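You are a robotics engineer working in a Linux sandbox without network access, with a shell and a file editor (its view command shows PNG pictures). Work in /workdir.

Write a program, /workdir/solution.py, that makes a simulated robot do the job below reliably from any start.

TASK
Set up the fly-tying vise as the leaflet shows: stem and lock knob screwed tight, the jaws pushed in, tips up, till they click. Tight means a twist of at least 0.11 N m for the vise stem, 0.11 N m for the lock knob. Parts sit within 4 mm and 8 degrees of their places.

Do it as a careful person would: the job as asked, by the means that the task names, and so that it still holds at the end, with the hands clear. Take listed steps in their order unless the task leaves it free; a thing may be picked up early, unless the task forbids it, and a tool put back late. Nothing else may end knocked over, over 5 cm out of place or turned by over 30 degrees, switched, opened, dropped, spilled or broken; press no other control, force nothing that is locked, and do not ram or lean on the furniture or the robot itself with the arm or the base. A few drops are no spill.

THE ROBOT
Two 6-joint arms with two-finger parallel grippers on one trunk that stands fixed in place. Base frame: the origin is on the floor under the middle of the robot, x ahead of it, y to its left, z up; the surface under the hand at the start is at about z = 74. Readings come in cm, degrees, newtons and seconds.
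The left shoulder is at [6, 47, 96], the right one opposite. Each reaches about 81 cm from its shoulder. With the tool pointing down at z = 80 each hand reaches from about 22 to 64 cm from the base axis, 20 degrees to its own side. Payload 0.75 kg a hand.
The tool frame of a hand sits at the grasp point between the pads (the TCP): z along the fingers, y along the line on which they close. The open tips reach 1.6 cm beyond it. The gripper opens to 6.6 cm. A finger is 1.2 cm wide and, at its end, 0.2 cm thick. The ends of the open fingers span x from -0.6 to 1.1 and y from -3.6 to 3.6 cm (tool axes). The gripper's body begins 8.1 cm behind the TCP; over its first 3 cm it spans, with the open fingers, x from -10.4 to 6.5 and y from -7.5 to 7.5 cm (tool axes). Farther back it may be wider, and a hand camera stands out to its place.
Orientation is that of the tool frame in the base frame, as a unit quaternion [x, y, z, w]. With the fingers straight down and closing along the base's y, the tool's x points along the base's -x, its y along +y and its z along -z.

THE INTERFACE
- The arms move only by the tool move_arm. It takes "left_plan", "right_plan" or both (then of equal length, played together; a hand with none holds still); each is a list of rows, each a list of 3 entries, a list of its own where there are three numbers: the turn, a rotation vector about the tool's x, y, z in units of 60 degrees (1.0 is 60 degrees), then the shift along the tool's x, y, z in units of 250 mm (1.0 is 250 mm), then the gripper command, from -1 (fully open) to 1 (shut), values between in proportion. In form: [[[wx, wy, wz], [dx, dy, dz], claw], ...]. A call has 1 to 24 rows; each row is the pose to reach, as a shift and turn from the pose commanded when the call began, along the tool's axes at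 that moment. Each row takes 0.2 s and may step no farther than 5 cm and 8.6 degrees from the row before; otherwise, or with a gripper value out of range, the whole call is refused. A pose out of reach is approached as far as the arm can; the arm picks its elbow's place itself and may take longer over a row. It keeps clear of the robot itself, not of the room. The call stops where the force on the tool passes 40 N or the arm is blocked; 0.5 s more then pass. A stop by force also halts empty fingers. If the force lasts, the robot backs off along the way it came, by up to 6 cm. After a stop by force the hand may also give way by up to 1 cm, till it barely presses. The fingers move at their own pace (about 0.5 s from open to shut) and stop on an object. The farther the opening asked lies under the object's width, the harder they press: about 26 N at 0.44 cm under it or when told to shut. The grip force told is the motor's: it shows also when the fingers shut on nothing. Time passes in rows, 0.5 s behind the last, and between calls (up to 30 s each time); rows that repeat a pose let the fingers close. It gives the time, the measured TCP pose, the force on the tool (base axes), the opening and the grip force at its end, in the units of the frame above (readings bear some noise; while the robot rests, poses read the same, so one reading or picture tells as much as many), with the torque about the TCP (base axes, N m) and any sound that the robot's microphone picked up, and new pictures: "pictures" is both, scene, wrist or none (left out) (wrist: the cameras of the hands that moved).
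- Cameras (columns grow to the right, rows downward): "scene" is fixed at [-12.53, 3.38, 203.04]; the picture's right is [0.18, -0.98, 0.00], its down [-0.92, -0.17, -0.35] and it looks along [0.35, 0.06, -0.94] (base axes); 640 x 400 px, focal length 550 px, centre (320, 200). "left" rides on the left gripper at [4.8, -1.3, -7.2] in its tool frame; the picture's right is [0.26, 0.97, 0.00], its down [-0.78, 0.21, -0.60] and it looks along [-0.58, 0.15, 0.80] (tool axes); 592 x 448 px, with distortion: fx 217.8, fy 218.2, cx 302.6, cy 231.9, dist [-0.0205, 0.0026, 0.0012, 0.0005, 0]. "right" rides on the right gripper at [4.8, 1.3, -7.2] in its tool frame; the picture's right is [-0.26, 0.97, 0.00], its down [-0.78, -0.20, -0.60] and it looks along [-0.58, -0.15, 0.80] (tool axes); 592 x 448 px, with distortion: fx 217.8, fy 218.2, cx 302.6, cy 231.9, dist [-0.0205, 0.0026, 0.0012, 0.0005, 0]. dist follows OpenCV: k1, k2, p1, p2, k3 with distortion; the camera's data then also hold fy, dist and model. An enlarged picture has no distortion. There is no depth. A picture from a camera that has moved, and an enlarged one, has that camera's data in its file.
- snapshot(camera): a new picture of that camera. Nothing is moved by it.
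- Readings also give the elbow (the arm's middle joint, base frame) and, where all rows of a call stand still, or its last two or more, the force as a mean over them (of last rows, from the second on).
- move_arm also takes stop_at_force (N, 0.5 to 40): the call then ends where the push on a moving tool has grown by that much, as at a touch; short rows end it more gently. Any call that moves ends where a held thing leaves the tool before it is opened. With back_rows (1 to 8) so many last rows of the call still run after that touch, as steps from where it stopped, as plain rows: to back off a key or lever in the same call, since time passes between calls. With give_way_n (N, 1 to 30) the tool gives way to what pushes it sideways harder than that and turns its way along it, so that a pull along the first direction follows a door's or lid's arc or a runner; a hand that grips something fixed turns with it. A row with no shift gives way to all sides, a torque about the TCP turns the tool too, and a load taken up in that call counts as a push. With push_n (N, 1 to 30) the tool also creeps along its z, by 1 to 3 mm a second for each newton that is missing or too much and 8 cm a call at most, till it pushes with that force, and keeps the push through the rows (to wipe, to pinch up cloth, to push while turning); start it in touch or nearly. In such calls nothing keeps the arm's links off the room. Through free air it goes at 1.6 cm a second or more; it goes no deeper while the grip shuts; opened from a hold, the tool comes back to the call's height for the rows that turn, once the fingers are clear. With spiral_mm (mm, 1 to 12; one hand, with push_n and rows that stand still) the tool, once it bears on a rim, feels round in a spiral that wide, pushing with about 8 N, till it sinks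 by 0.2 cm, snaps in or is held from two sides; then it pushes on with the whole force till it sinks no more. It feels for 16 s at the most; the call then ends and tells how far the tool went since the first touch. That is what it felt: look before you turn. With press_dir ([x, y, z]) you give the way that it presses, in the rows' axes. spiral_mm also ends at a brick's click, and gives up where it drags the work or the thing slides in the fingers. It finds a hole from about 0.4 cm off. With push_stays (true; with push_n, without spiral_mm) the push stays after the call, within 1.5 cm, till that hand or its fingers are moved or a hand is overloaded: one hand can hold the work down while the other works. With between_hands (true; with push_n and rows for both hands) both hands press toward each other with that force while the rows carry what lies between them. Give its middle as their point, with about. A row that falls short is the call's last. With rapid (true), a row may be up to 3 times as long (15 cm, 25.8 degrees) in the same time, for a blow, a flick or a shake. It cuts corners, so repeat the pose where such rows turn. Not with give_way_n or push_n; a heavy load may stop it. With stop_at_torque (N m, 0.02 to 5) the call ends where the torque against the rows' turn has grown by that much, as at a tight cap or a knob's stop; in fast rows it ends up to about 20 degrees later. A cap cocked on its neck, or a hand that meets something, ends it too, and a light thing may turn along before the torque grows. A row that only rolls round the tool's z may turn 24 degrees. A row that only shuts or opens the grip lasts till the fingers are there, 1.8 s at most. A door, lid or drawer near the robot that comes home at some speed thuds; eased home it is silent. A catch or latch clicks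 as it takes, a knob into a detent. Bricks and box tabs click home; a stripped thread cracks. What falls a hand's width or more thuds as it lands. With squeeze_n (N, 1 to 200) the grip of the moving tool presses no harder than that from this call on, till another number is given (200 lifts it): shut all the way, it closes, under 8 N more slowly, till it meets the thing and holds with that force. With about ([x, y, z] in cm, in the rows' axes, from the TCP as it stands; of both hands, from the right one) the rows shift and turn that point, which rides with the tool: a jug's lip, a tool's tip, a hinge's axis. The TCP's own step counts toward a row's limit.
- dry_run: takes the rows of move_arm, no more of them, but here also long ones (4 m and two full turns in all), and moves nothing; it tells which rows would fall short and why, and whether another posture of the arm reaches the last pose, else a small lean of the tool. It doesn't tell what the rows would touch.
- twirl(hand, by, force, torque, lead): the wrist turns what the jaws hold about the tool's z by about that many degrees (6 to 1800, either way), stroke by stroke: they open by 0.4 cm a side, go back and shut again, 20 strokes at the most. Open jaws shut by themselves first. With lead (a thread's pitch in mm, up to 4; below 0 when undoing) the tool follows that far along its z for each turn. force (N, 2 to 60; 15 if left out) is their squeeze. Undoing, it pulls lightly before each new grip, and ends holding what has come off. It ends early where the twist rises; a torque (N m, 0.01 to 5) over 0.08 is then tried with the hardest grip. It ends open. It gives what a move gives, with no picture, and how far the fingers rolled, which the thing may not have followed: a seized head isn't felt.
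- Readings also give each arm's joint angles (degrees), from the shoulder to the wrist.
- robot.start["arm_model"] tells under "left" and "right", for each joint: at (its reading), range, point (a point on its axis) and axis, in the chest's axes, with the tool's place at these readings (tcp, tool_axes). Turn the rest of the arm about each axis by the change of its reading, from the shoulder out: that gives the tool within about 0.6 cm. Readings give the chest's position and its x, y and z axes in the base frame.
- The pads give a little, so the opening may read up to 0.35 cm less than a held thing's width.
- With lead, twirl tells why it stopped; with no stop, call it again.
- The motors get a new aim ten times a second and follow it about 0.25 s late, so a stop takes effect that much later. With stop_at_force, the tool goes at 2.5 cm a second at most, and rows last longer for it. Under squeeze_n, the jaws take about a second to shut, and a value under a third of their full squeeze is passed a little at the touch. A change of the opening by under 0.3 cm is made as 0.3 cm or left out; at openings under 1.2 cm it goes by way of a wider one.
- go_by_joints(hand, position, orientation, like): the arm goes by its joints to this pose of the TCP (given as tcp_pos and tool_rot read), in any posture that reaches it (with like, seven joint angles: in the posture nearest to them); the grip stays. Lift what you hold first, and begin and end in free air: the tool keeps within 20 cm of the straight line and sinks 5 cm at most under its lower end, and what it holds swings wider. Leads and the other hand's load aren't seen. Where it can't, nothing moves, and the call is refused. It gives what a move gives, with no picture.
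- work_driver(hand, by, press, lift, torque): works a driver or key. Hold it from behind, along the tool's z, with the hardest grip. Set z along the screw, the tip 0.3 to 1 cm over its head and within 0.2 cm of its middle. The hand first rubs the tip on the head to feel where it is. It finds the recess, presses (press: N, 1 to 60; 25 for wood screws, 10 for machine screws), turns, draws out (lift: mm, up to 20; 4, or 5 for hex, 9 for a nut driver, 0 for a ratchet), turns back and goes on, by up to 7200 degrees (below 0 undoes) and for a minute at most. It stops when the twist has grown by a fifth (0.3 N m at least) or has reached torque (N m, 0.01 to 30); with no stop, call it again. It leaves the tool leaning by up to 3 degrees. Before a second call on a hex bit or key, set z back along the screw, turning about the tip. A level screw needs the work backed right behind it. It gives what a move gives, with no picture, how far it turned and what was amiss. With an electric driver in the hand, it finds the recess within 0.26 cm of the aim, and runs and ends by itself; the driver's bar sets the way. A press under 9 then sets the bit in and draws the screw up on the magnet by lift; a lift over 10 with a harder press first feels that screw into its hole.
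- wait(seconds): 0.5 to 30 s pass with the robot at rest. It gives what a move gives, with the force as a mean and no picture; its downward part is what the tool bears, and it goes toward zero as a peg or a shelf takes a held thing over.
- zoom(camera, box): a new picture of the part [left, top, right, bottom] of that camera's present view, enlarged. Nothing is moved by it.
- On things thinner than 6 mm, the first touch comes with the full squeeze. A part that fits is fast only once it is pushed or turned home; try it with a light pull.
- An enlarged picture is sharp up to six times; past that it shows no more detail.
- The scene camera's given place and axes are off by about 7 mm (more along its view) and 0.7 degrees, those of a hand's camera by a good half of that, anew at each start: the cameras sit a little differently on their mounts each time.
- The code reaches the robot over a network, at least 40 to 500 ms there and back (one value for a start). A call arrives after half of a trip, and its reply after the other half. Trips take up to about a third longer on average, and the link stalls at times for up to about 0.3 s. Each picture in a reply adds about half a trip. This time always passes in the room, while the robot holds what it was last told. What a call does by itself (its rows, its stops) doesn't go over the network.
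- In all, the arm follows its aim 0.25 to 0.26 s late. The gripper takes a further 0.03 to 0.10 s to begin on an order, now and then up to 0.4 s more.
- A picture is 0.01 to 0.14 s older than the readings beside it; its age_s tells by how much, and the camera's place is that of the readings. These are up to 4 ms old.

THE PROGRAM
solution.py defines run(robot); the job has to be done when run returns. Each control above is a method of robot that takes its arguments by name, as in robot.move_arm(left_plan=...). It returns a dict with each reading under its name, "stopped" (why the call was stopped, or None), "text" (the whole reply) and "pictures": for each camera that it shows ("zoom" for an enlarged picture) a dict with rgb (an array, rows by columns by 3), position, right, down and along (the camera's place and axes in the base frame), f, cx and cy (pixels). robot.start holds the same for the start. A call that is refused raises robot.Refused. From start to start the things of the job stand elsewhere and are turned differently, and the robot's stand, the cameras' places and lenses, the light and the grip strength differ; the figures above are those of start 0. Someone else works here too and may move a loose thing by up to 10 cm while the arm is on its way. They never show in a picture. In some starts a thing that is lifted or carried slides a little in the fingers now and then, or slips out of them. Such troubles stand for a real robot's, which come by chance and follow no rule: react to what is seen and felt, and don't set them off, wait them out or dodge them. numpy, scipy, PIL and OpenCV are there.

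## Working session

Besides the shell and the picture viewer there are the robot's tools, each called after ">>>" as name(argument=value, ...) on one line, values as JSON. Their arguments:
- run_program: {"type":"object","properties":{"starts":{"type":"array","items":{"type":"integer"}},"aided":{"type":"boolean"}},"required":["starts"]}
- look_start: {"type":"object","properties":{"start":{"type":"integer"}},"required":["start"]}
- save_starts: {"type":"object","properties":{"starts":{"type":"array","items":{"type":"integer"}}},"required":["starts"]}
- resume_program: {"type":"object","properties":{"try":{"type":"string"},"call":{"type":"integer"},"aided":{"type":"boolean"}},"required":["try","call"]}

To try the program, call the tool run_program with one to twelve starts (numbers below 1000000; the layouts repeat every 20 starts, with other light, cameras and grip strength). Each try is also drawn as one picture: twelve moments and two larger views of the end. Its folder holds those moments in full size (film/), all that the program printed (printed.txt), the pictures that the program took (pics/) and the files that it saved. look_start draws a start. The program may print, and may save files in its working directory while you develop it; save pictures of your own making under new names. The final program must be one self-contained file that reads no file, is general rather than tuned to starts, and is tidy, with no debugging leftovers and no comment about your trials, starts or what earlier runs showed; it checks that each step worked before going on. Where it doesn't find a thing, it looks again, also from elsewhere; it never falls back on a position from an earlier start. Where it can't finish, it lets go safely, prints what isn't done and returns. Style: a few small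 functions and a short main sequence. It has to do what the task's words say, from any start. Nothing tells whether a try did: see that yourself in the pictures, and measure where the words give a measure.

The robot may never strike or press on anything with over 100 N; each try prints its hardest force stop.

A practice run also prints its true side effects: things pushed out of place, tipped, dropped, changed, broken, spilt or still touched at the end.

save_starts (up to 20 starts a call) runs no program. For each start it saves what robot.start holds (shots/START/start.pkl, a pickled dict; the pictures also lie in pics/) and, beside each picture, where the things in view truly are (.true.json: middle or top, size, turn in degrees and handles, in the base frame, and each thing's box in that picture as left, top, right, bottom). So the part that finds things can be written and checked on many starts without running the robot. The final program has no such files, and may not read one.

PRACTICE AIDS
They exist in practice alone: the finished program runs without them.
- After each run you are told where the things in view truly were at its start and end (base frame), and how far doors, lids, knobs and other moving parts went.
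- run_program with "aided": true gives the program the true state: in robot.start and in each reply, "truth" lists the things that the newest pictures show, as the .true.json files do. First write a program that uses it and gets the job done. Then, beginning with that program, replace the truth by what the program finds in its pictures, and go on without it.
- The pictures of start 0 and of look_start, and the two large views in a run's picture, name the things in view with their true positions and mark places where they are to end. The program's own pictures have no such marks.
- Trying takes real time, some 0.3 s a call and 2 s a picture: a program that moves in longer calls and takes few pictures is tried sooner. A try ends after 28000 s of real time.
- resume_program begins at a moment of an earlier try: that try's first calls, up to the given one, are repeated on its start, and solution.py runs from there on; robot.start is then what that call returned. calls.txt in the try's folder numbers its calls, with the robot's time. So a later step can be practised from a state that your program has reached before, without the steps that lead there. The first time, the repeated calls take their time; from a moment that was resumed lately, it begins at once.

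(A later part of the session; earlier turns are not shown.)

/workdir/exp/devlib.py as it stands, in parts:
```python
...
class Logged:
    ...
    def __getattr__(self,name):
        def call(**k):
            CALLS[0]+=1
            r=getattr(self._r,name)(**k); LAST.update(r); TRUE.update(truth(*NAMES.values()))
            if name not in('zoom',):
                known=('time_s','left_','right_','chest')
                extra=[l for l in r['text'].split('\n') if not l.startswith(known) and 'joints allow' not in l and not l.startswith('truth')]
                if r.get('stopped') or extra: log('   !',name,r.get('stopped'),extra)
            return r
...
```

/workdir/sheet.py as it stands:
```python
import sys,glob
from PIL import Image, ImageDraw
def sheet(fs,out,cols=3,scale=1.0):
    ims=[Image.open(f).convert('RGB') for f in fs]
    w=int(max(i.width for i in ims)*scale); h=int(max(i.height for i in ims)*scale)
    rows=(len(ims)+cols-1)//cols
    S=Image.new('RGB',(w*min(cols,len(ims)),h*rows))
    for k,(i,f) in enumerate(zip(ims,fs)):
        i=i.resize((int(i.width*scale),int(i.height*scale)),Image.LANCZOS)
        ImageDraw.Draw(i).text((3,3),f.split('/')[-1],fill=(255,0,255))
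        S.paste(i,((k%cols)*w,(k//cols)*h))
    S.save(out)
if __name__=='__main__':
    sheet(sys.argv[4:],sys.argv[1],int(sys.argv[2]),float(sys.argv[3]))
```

View /workdir/runs/023_start1/film.png

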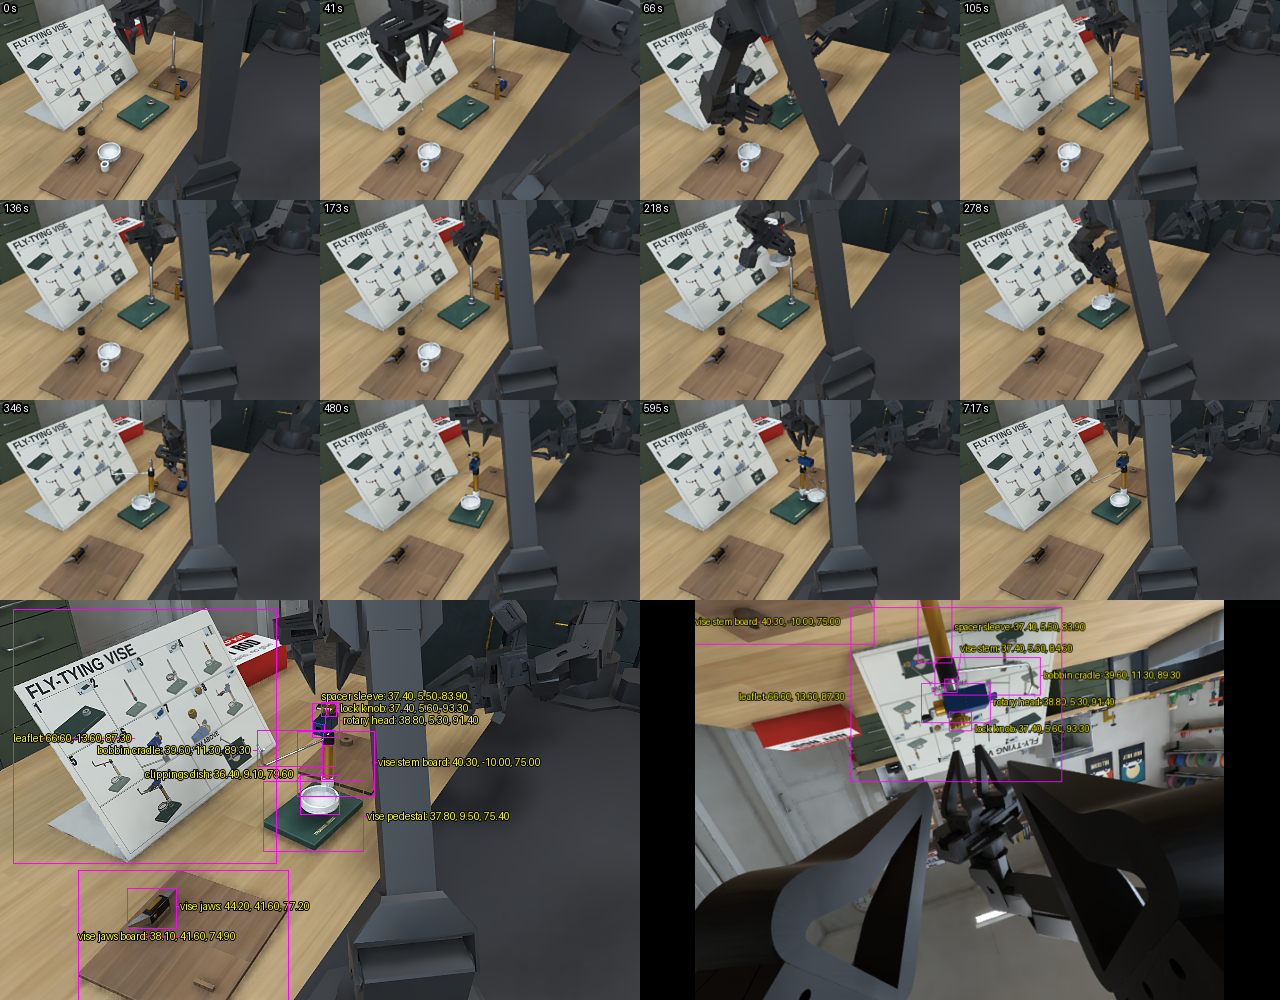

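```bash
cd /workdir && sed -i "s/'joints allow' not in l/'joints allow' not in l and 'stops so far' not in l/" exp/devlib.py; cd runs/023_start1; grep '] look' log.txt | awk -F'[][ ]' '$2>=36 && $2<=41 || $2>=244 && $2<=256 || $2>=303 && $2<=337 || $2>=520' | cut -c1-170; cd ../..; python3 sheet.py v/a.png 3 0.7 runs/023_start1/L04[01]*.jpg runs/023_start1/L24[89]*.jpg runs/023_start1/L25[1256]*.jpg
```

```text
[37 60s] look left stem stem 0.38 0.36 0.37 |pedestal 0.12 0.14 moved [-0.06 -0.34  0.04  0.25 -0.41  0.41]
[38 60s] look right stem stem 0.26 0.21 |pedestal 0.40 0.36 0.38 moved [-0.02 -0.02  0.06 -0.32  0.39 -0.45]
[40 64s] look left stem stem 0.32 0.27 |pedestal 0.12 moved [-0.02 -0.04  0.02  0.32 -0.07 -0.11]
[41 64s] look right stem stem 0.25 0.21 |pedestal 0.37 0.26 moved [-0.01 -0.01  0.   -0.12  0.   -0.21]
[245 358s] look right head head 0.17 0.13 |stem 0.32 0.26 |pedestal 0.08 |jaws board 0.23 |jaws 0.29 |dish 0.25 |cradle 0.12 |sleeve -0.10 moved [-0.07 -0.09  0.31  0.72 
[246 358s] look left head head 0.50 0.12 |stem 0.52 |pedestal -0.04 |stem board 0.59 |dish 0.06 |cradle 0.14 |sleeve 0.34 moved [ 0.08 -0.02  0.12  0.21 -2.12 -0.13]
[248 361s] look right head head 0.17 0.14 |stem 0.25 0.20 moved [ 0.07 -0.32 -0.06  0.39  0.15 -0.38]
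[249 361s] look left head head 0.06 moved [ 0.01 -0.    0.   -0.02 -0.01  0.03]
[251 366s] look right head head 0.15 0.13 |stem 0.22 0.16 moved [ 0.05 -0.04  0.13 -0.3  -0.01 -0.25]
[252 366s] look left head head 0.08 moved [-0.    0.   -0.    0.01  0.02  0.15]
[255 371s] look right head head 0.17 0.13 |dish 0.07 |cradle 0.28 |sleeve -0.16 |stem 0.27 moved [-0.16  0.08  0.23 -1.69 -0.6   3.54]
[256 371s] look left head head 0.11 |pedestal -0.07 |stem board 0.59 |dish 0.07 |cradle 0.18 |sleeve 0.26 |stem 0.30 moved [ 0.02 -0.01  0.02 -0.26  0.32  0.18]
[303 446s] look left knob knob 0.32 0.31 |stem board 0.14 |head 0.16 |cradle 0.46 |sleeve 0.08 moved [ 0.13 -0.15  0.05 -0.37  2.23  0.77]
[304 446s] look right knob knob 0.21 0.16 |pedestal -0.15 |jaws board 0.31 |head 0.24 |jaws 0.45 |dish 0.03 |cradle 0.29 |sleeve 0.35 moved [-0.01 -0.    0.05  0.27  0.58
[306 450s] look left knob knob 0.26 0.23 |head 0.16 0.11 moved [ 0.08 -0.15 -0.2   0.31  0.16 -0.45]
[307 450s] look right knob knob 0.23 0.23 |head 0.10 moved [ 0.01 -0.02 -0.01  0.18  0.13 -0.11]
[309 454s] look left knob knob 0.29 0.28 |head 0.11 moved [-0.11 -0.08 -0.03  0.24 -0.22 -0.25]
[310 454s] look right knob knob 0.26 0.26 |head 0.25 0.19 moved [-0.   -0.01  0.    0.08 -0.02 -0.04]
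[312 458s] look left knob knob 0.27 0.19 |head 0.12 moved [-0.12 -0.14  0.17  1.16 -2.87 -1.34]
[313 458s] look right knob knob 0.32 0.27 |head 0.24 0.21 moved [-0.07  0.03 -0.03  0.12 -0.33  0.27]
[315 460s] look left knob knob 0.22 0.20 |head 0.13 0.12 moved [ 0.02 -0.   -0.09  0.2   0.01 -0.09]
[316 460s] look right knob knob 0.34 0.30 |head 0.20 0.18 moved [-0.02 -0.01  0.02  0.24 -0.08  0.03]
[318 465s] look left knob knob 0.26 0.24 |head 0.26 0.11 moved [-0.05  0.03 -0.09  0.14 -0.43 -0.49]
[319 465s] look right knob knob 0.34 0.29 |head 0.17 0.17 moved [-0.02 -0.01  0.02  0.15  0.03 -0.1 ]
[325 476s] look right knob knob 0.19 0.19 moved [-0.27 -0.12  0.02  1.13 -0.61  0.48]
[328 480s] look left knob knob 0.42 0.43 0.42 |pedestal -0.04 moved [ 0.   -0.13  0.19 -0.1  -0.18 -0.11]
[333 487s] look left knob knob 0.39 0.39 0.26 |pedestal 0.04 moved [-0.25 -0.04  0.63  1.44  0.72 -0.82]
[522 716s] look left pedestal pedestal -0.11 |knob 0.33 0.28 |stem board 0.25 |head 0.37 |dish 0.95 |cradle 0.90 |sleeve 0.71 moved [-0.05 -0.4   0.05 -0.01 -0.29 -1.91]
[523 716s] look right knob knob 0.26 0.22 moved [ 0.01 -0.49  0.14 -0.01 -0.27 -0.33]
```

View /workdir/v/a.png

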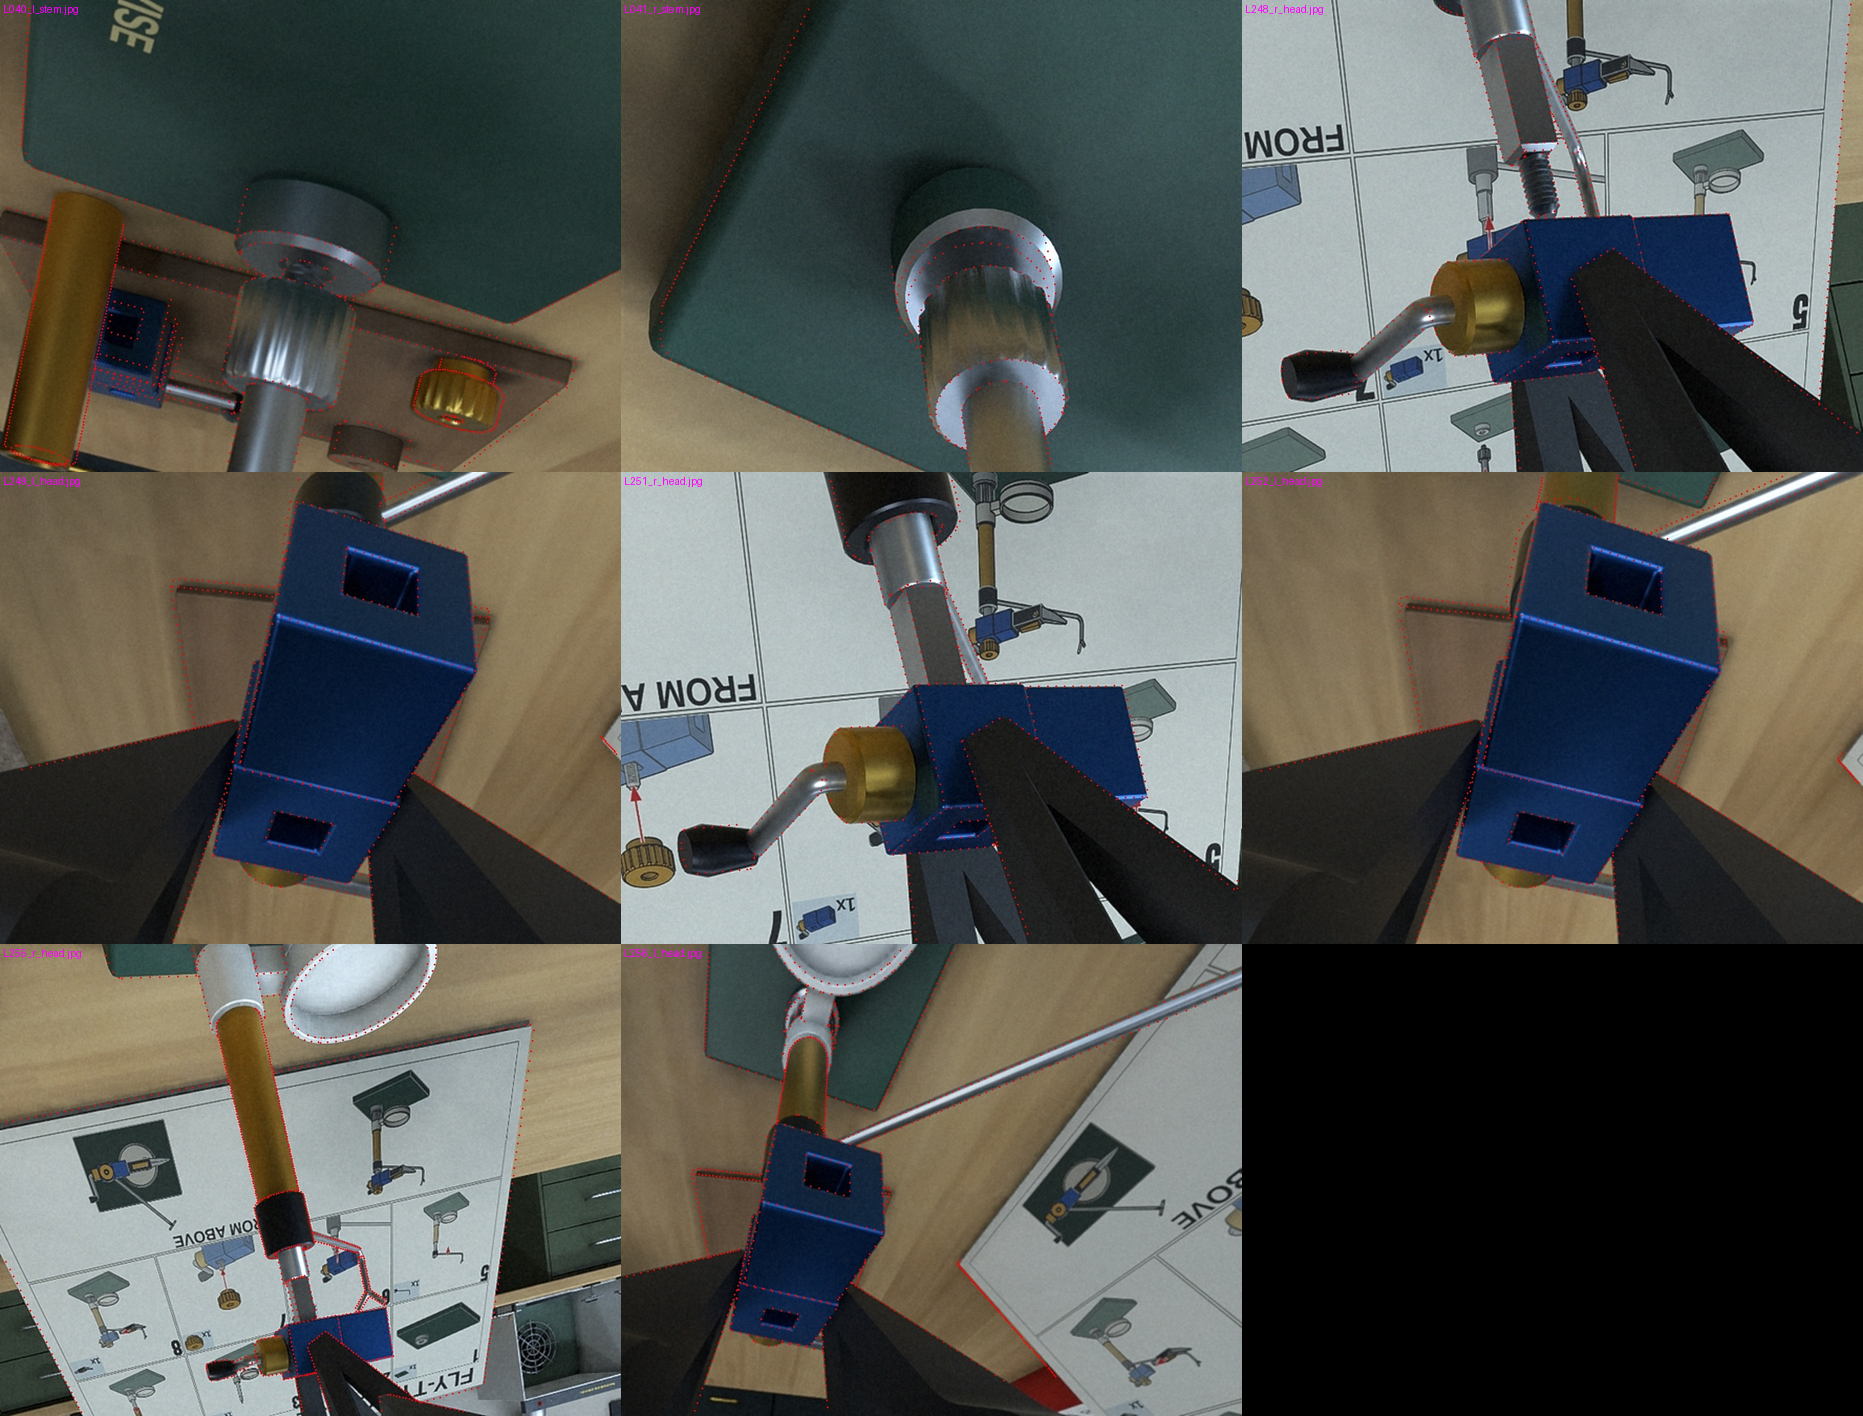

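```bash
cd /workdir; ls; wc -l src/*
```

```text
build.py
cal_an.py
cal_fit.py
crop.py
dev0.py
dev1.py
dimfit.py
exp
fake.py
lg.sh
pics
refit.py
runs
shapes_dev.py
sheet.py
shots
solution.py
src
src_0045
start0
t_find.py
t_fine.py
t_fine2.py
t_lay.py
t_plan.py
t_relay.py
v
  232 src/arm.py
   59 src/base0.py
   91 src/est.py
  115 src/find.py
  160 src/geo.py
   17 src/head.py
  441 src/job.py
   71 src/kin.py
   22 src/kin0.py
   87 src/pic.py
  105 src/plan.py
   65 src/shapes.py
  194 src/world.py
 1659 total
```

```bash
cd /workdir; cat src/head.py src/geo.py src/shapes.py src/kin.py
```

```text
"""Sets up the fly-tying vise with two soft arms, guided by models of the parts fitted to the hand cameras' pictures."""

import copy
import functools
import itertools

import cv2
import numpy as np
from numpy.linalg import inv, norm
from scipy.spatial import ConvexHull
from scipy.spatial.transform import Rotation


class Trouble(Exception):
    """A step did not work out."""


# ---------------------------------------------------------------- geometry (cm, degrees, 4x4 poses)

X, Y, Z = np.eye(3)


def unit(v):
    return np.asarray(v, float) / norm(v)


def frame(position, axes=np.eye(3)):
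    pose = np.eye(4)
    pose[:3, :3], pose[:3, 3] = axes, position
    return pose


def shift(x=0.0, y=0.0, z=0.0):
    return frame([x, y, z])


def turn(axis, degrees):
    return frame(np.zeros(3), Rotation.from_rotvec(unit(axis) * np.radians(degrees)).as_matrix())


def aligning(a, b):
    """The least turn that takes direction a to direction b."""
    return frame(np.zeros(3), Rotation.align_vectors([b], [a])[0].as_matrix())


def apply(pose, points):
    return np.asarray(points) @ pose[:3, :3].T + pose[:3, 3]


def nudge(pose, twist):
    """A pose shifted by twist[:3] and turned about its own origin by twist[3:] (radians)."""
    return frame(pose[:3, 3] + twist[:3], Rotation.from_rotvec(twist[3:]).as_matrix() @ pose[:3, :3])


def offset(start, goal):
    """The twist that nudges start onto goal."""
    return np.r_[goal[:3, 3] - start[:3, 3], Rotation.from_matrix(goal[:3, :3] @ start[:3, :3].T).as_rotvec()]


def distance(a, b):
    """How far apart two poses are, with ten degrees counted as a centimetre."""
    return norm(offset(a, b) * np.repeat([1, 5.7], 3))


def products(*choices):
    """All products of one pose from each list."""
    return functools.reduce(lambda a, b: (a[:, None] @ np.array(b)).reshape(-1, 4, 4), choices, np.eye(4)[None])


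def heading(v):
    return np.degrees(np.arctan2(v[1], v[0]))


def angle(a, b):
    return np.degrees(np.arccos(np.clip(unit(a) @ unit(b), -1, 1)))


def wrap(degrees, period=360.0):
    return (degrees + period / 2) % period - period / 2


def circle(radius, z, x=0.0, sides=28):
    a = np.arange(sides) * 2 * np.pi / sides
    radius *= 1 + 3.3 / sides ** 2
    return np.c_[x + radius * np.cos(a), radius * np.sin(a), np.full(sides, z)]


def square(half, z):
    return np.array([[half, half, z], [-half, half, z], [-half, -half, z], [half, -half, z]])


def drum(radius, low, high, chamfer=0.0, x=0.0):
    """The corners of an upright cylinder with chamfered rims."""
    rings = {(radius - chamfer, low), (radius, low + chamfer), (radius, high - chamfer), (radius - chamfer, high)}
    return np.vstack([circle(r, z, x) for r, z in sorted(rings)])


def rod(start, end, radius):
    axis = np.subtract(end, start)
    return apply(frame(start) @ aligning(Z, axis), np.vstack([circle(radius, z, sides=14) for z in (0, norm(axis))]))


def block(xs, ys, zs, bevel=0.0):
    """The corners of a box with bevelled edges."""
    corners = np.array(list(itertools.product(xs, ys, zs)), float)
    inward = np.sign(corners.mean(0) - corners) * bevel
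    return np.unique(np.vstack([corners + inward * (1 - axis) for axis in np.eye(3)]), axis=0)


def mirrored(corners):
    return np.vstack([corners, np.multiply(corners, [1, -1, 1])])


class Solid:
    """A convex piece. It hides things and blocks the hand; if it has a paint, its edges are sought in pictures."""

    def __init__(self, points, paint=None, creases=True):
        self.points, self.paint, self.hull = np.asarray(points, float), paint, ConvexHull(points)
        self.planes = np.unique(self.hull.equations.round(4), axis=0)
        self.centre = (self.points.min(0) + self.points.max(0)) / 2
        self.radius = norm(self.points - self.centre, axis=1).max()
        face, corner = np.divmod(np.arange(self.hull.neighbors.size), 3)
        other = self.hull.neighbors.ravel()
        normals = self.hull.equations[face, :3], self.hull.equations[other, :3]
        ends = [self.points[self.hull.simplices[face, (corner + k) % 3]] for k in (1, 2)]
        bend = (normals[0] * normals[1]).sum(1)
        real = (face < other) & (bend < 0.9999)
        self.edges = np.stack([*ends, *normals], axis=1)[real]
        self.sharp = (bend[real] < 0.85) & creases

    def mark(self, line, normal):
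        """Adds a closed line drawn on one face, such as the rim of a hole."""
        normals = np.tile(normal, (len(line), 1))
        self.edges = np.concatenate([self.edges, np.stack([line, np.roll(line, 1, 0), normals, normals], axis=1)])
        self.sharp = np.r_[self.sharp, np.ones(len(line), bool)]
        return self

    def cloud(self):
        """Points spread over the surface."""
        spacing = 0.6 if self.paint else 1.3
        n = int(2 * self.radius / spacing) + 1
        weights = np.array([(i, j, n - i - j) for i in range(n + 1) for j in range(n + 1 - i)]) / n
        points = np.vstack([self.points, *(weights @ self.points[self.hull.simplices])])
        return points[np.unique(np.round(points / spacing) @ [1, 1e3, 1e6], return_index=True)[1]]

    def gap(self, points):
        return (points @ self.planes[:, :3].T + self.planes[:, 3]).max(-1)

    def hides(self, eye, points):
        """Which of the points lie behind this solid as seen from the eye."""
        rays, middle = points - eye, self.centre - eye
        along = np.clip(rays @ middle / (rays * rays).sum(1), 0, 1)
        near = norm(rays * along[:, None] - middle, axis=1) < self.radius
        slope = rays[near] @ self.planes[:, :3].T + 1e-12
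        meet = -(self.planes[:, :3] @ eye + self.planes[:, 3] + 0.015) / slope
        near[near] = np.where(slope < 0, meet, 0).max(1, initial=0) < np.where(slope > 0, meet, 1).min(1, initial=1)
        return near


def cloud(solids):
    return np.vstack([solid.cloud for solid in solids])


def clearance(points, obstacles, most=3.0):
    """The least distance from the points to the obstacles, a list of poses with their solids."""
    for pose, solids in obstacles:
        local = apply(inv(pose), points)
        low, high = local.min(0) - most, local.max(0) + most
        for solid in solids:
            first, last = solid.hull.min_bound, solid.hull.max_bound
            if (first < high).all() and (last > low).all():
                near = local[((local > first - most) & (local < last + most)).all(1)]
                most = min(most, solid.gap(near).min(initial=most))
    return most


# ---------------------------------------------------------------- the things and the hands

TABLE_HEIGHT, BOARD, PLATE = 74.0, 0.8, 1.65


def tube(radius, bore, height, paint):
    return Solid(drum(radius, 0, height, 0.05), paint, False).mark(circle(bore, height), Z).mark(circle(bore, 0), -Z)


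def part_shapes():
    """Parts that go on the stem have its axis as their z and point along x. The first solid is the one looked for."""
    level = shift(z=1.1) @ turn(Y, 90)
    return {
        "table": [Solid(block((18, 110), (-70, 90), (-5, 0))), Solid(block((-20, 19), (-70, 70), (0, 10)))],
        "pedestal": [Solid(block((-3.5, 11.5), (-5.5, 5.5), (0.04, PLATE), 0.32), "green", False),
                     Solid(drum(1.4, 1.45, 2.8, 0.15), "steel").mark(circle(0.53, 2.8), Z)],
        "stem board": [Solid(block((-9, 9), (-8, 8), (0, 0.73)), "brown"),
                       Solid(drum(1.37, 0.73, 2) + [5, 4, 0], "brown")],
        "jaws board": [Solid(block((-10.5, 10.5), (-9.5, 9.5), (0, 0.73)), "brown")],
        "leaflet": [Solid(mirrored([(0, 21, 0.6), (0.4, 21, 0), (14.9, 21, 26.5), (15.3, 21, 26.3)]), "white", False)],
        "stem": [Solid(drum(0.6, 2.8, 14.6), "steel"), Solid(drum(1.08, 1, 2.8, 0.08), "steel", False).mark(circle(1, 2.8), Z),
                 Solid(np.vstack([circle(0.27, 0), drum(0.38, 0.25, 1)]), "steel", False), Solid(drum(0.28, 16.6, 17.6, 0.07), "steel", False),
                 Solid(np.vstack([square(0.4, 14.6), square(0.4, 16.5), square(0.3, 16.6)]), "steel")],
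        "dish": [Solid(drum(3.2, 0, 1.36, x=5.4), "white").mark(circle(2.9, 1.36, 5.4), Z),
                 tube(1.1, 0.63, 2, "white"), Solid(block((1, 2.2), (-0.6, 0.6), (0, 0.9)), "white")],
        "sleeve": [tube(0.9, 0.72, 6.5, "brass")],
        "cradle": [tube(1.09, 0.72, 2, "black"), Solid(rod((1.1, 0, 1.1), (12.6, 0, 1.1), 0.17), "steel", False),
                   *[Solid(rod((13, 0, 3.7), end, 0.18), "steel", False)
                     for end in ((13, 0, 1.5), (13, 1, 4.65), (13, -1, 4.65))]],
        "head": [Solid(block((1.17, 3.58), (-1.08, 1.08), (0.02, 2.18)), "blue").mark(apply(level, square(0.43, 3.58)), X),
                 Solid(block((-1.17, 1.17), (-1.17, 1.17), (0, 2.2)), "blue")
                 .mark(square(0.44, 2.2), Z).mark(square(0.44, 0), -Z),
                 Solid(apply(level, drum(0.8, -2.4, -1, 0.08)), "brass", False),
                 Solid(rod((-2.95, -0.2, 1.1), (-2.95, -3.4, 1.1), 0.22), "steel", False),
                 Solid(rod((-3.1, -3.4, 1.1), (-4.3, -3.4, 1.1), 0.42), "black", False)],
        "knob": [Solid(drum(1.19, 0.52, 1.5, 0.08), "brass", False).mark(circle(0.29, 1.5), Z),
                 Solid(drum(0.79, 0, 0.52), "brass").mark(circle(0.29, 0), -Z)],
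        "jaws": [Solid(block((2, 5.82), (-0.76, 0.76), (-0.77, 0.77), 0.08), "black", False),
                 Solid(block((0, 2), (-0.4, 0.4), (-0.4, 0.4)), "steel"),
                 Solid(mirrored([(2.75, 0.3, 0.77), (5.3, 0.3, 0.77), (2.75, 0.3, 1.15), (5.3, 0.3, 1.3)]), "brass"),
                 Solid(mirrored([(5.82, 0.6, -0.6), (5.82, 0.6, 0.72), (7.3, 0.45, 0.3), (9.2, 0.13, 1.73),
                                 (9.2, 0.13, 2.02)]), "steel", False)]}


SHAPES = part_shapes()
CORNERS = {name: np.vstack([solid.points for solid in solids]) for name, solids in SHAPES.items()}
HAND_BODY = [Solid(block((-2.7, 3.3), (-7.6, 7.6), (-11.5, -8))), Solid(block((-3, 3), (-3.5, 3.5), (-24, -11.5))),
             Solid(mirrored([(-10.6, 2.4, -9.8), (-10, 2.4, -14.6), (-6, 2.4, -8.7), (-2.7, 2.4, -11), (-2.7, 2.4, -14)])),
             Solid(mirrored([(3.3, 2.3, -7.4), (3.3, 2.3, -9), (5.6, 2.3, -9.2), (6.7, 2.3, -7.9), (5.6, 2.3, -6.9)]))]


@functools.lru_cache(200)
def fingers(gap):
    tip = [(x, y, 1.6) for x in (-0.2, 0.8) for y in (0.03, 0.2)]
    root = [(-2.25, 0.58, -4.5), (-2.25, 2.6, -4.5), (2.15, 0.58, -4.5), (2.15, 2.6, -4.5)]
    pieces = (np.array(tip + root), "black"), (block((-2.7, 3.1), (0.55, 3.3), (-8.2, -4), 0.5), None)
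    return [Solid((points + [0, gap / 2, 0]) * [1, s, 1], paint, False) for points, paint in pieces for s in (1, -1)]


@functools.lru_cache(200)
def hand_cloud(gap):
    return cloud(fingers(gap) + HAND_BODY)


HAND_CORNERS = np.unique(np.vstack([solid.points for solid in fingers(3) + HAND_BODY]) * [1, 0, 1], axis=0)
# ---------------------------------------------------------------- the arms' kinematics

UPPER_ARM, FOREARM, HAND, ELBOW_SET = 30.594, 30.0, 20.0, 11.31
HANDED = {"left": -1, "right": 1}
LOWEST, HIGHEST = np.array([-80, -95, 22, -172, 12, -172]), np.array([110, 66, 168, 172, 120, 172])


def spin(axis, degrees):
    """Turn matrices about the y (1) or z (2) axis for any array of angles."""
    cos, sin = np.cos(np.radians(degrees)), np.sin(np.radians(degrees))
    a, b = (axis + 1) % 3, (axis + 2) % 3
    matrix = np.zeros(np.shape(cos) + (3, 3))
    matrix[..., axis, axis], matrix[..., a, a], matrix[..., b, b] = 1, cos, cos
    matrix[..., a, b], matrix[..., b, a] = -sin, sin
    return matrix


def shoulder(side):
    return np.array([6.0, -47.0 * HANDED[side], 96.0])


def hand_pose(side, joints):
    """The tool poses for joint angles (..., 6)."""
    q, sign = np.moveaxis(joints, -1, 0), HANDED[side]
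    waist = spin(2, sign * q[0])
    upper, fore = waist @ spin(1, q[1] + ELBOW_SET), waist @ spin(1, q[1] + q[2])
    pose = np.zeros(np.shape(q[0]) + (4, 4))
    pose[..., :3, :3], pose[..., 3, 3] = fore @ spin(2, sign * q[3]) @ spin(1, q[4]) @ spin(2, sign * q[5]), 1
    pose[..., :3, 3] = shoulder(side) + UPPER_ARM * upper[..., 2] + FOREARM * fore[..., 2] + HAND * pose[..., :3, 2]
    return pose


def joint_angles(side, poses):
    """The joint angles for tool poses (..., 4, 4), with the elbow up and the wrist always bent the same way."""
    sign, out = HANDED[side], np.moveaxis(poses[..., :3, 3] - HAND * poses[..., :3, 2] - shoulder(side), -1, 0)
    span, pitch = norm(out, axis=0), np.degrees(np.arctan2(np.hypot(out[0], out[1]), out[2]))
    at_shoulder, at_wrist = [np.degrees(np.arccos(np.clip((a * a + span ** 2 - b * b) / (2 * a * span), -1, 1)))
                             for a, b in ((UPPER_ARM, FOREARM), (FOREARM, UPPER_ARM))]
    rest = np.swapaxes(spin(2, heading(out)) @ spin(1, pitch + at_wrist), -1, -2) @ poses[..., :3, :3]
    return np.stack([sign * heading(out), pitch - at_shoulder - ELBOW_SET, at_shoulder + at_wrist + ELBOW_SET,
                     sign * heading([rest[..., 0, 2], rest[..., 1, 2]]),
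                     np.degrees(np.arccos(np.clip(rest[..., 2, 2], -1, 1))),
                     sign * heading([-rest[..., 2, 0], rest[..., 2, 1]])], axis=-1)


def neighbours(side, joints):
    """The tool pose, and the six poses with one joint turned by a tenth of a degree."""
    return hand_pose(side, joints[..., None, :] + np.vstack([np.zeros(6), np.eye(6) * 0.1]))


def leverage(side, joints):
    """How far the hand's weight sinks for a turn of each joint, in half metres a radian."""
    poses = neighbours(side, joints)
    heights = poses[..., 2, 3] - 11 * poses[..., 2, 2]
    return (heights[..., :1] - heights[..., 1:]) / np.radians(0.1) / 50


def sharpened(side, joints, pose):
    """Rounded joint readings, made finer by the tool pose read with them."""
    here, *others = neighbours(side, joints)
    weights = np.repeat([6, 30], 3)
    slopes = np.array([offset(here, other) * weights for other in others]) / 0.1
    return joints + np.linalg.solve(slopes @ slopes.T + np.eye(6), slopes @ (offset(here, pose) * weights))


def strain(joints):
    """How awkward postures are: it grows near the joints' limits and a straight wrist, and is endless beyond them."""
    room = np.minimum(joints - LOWEST, HIGHEST - joints)
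    return np.where((room > 0).all(-1), np.exp(-np.abs(room) / 12).sum(-1), np.inf)
```

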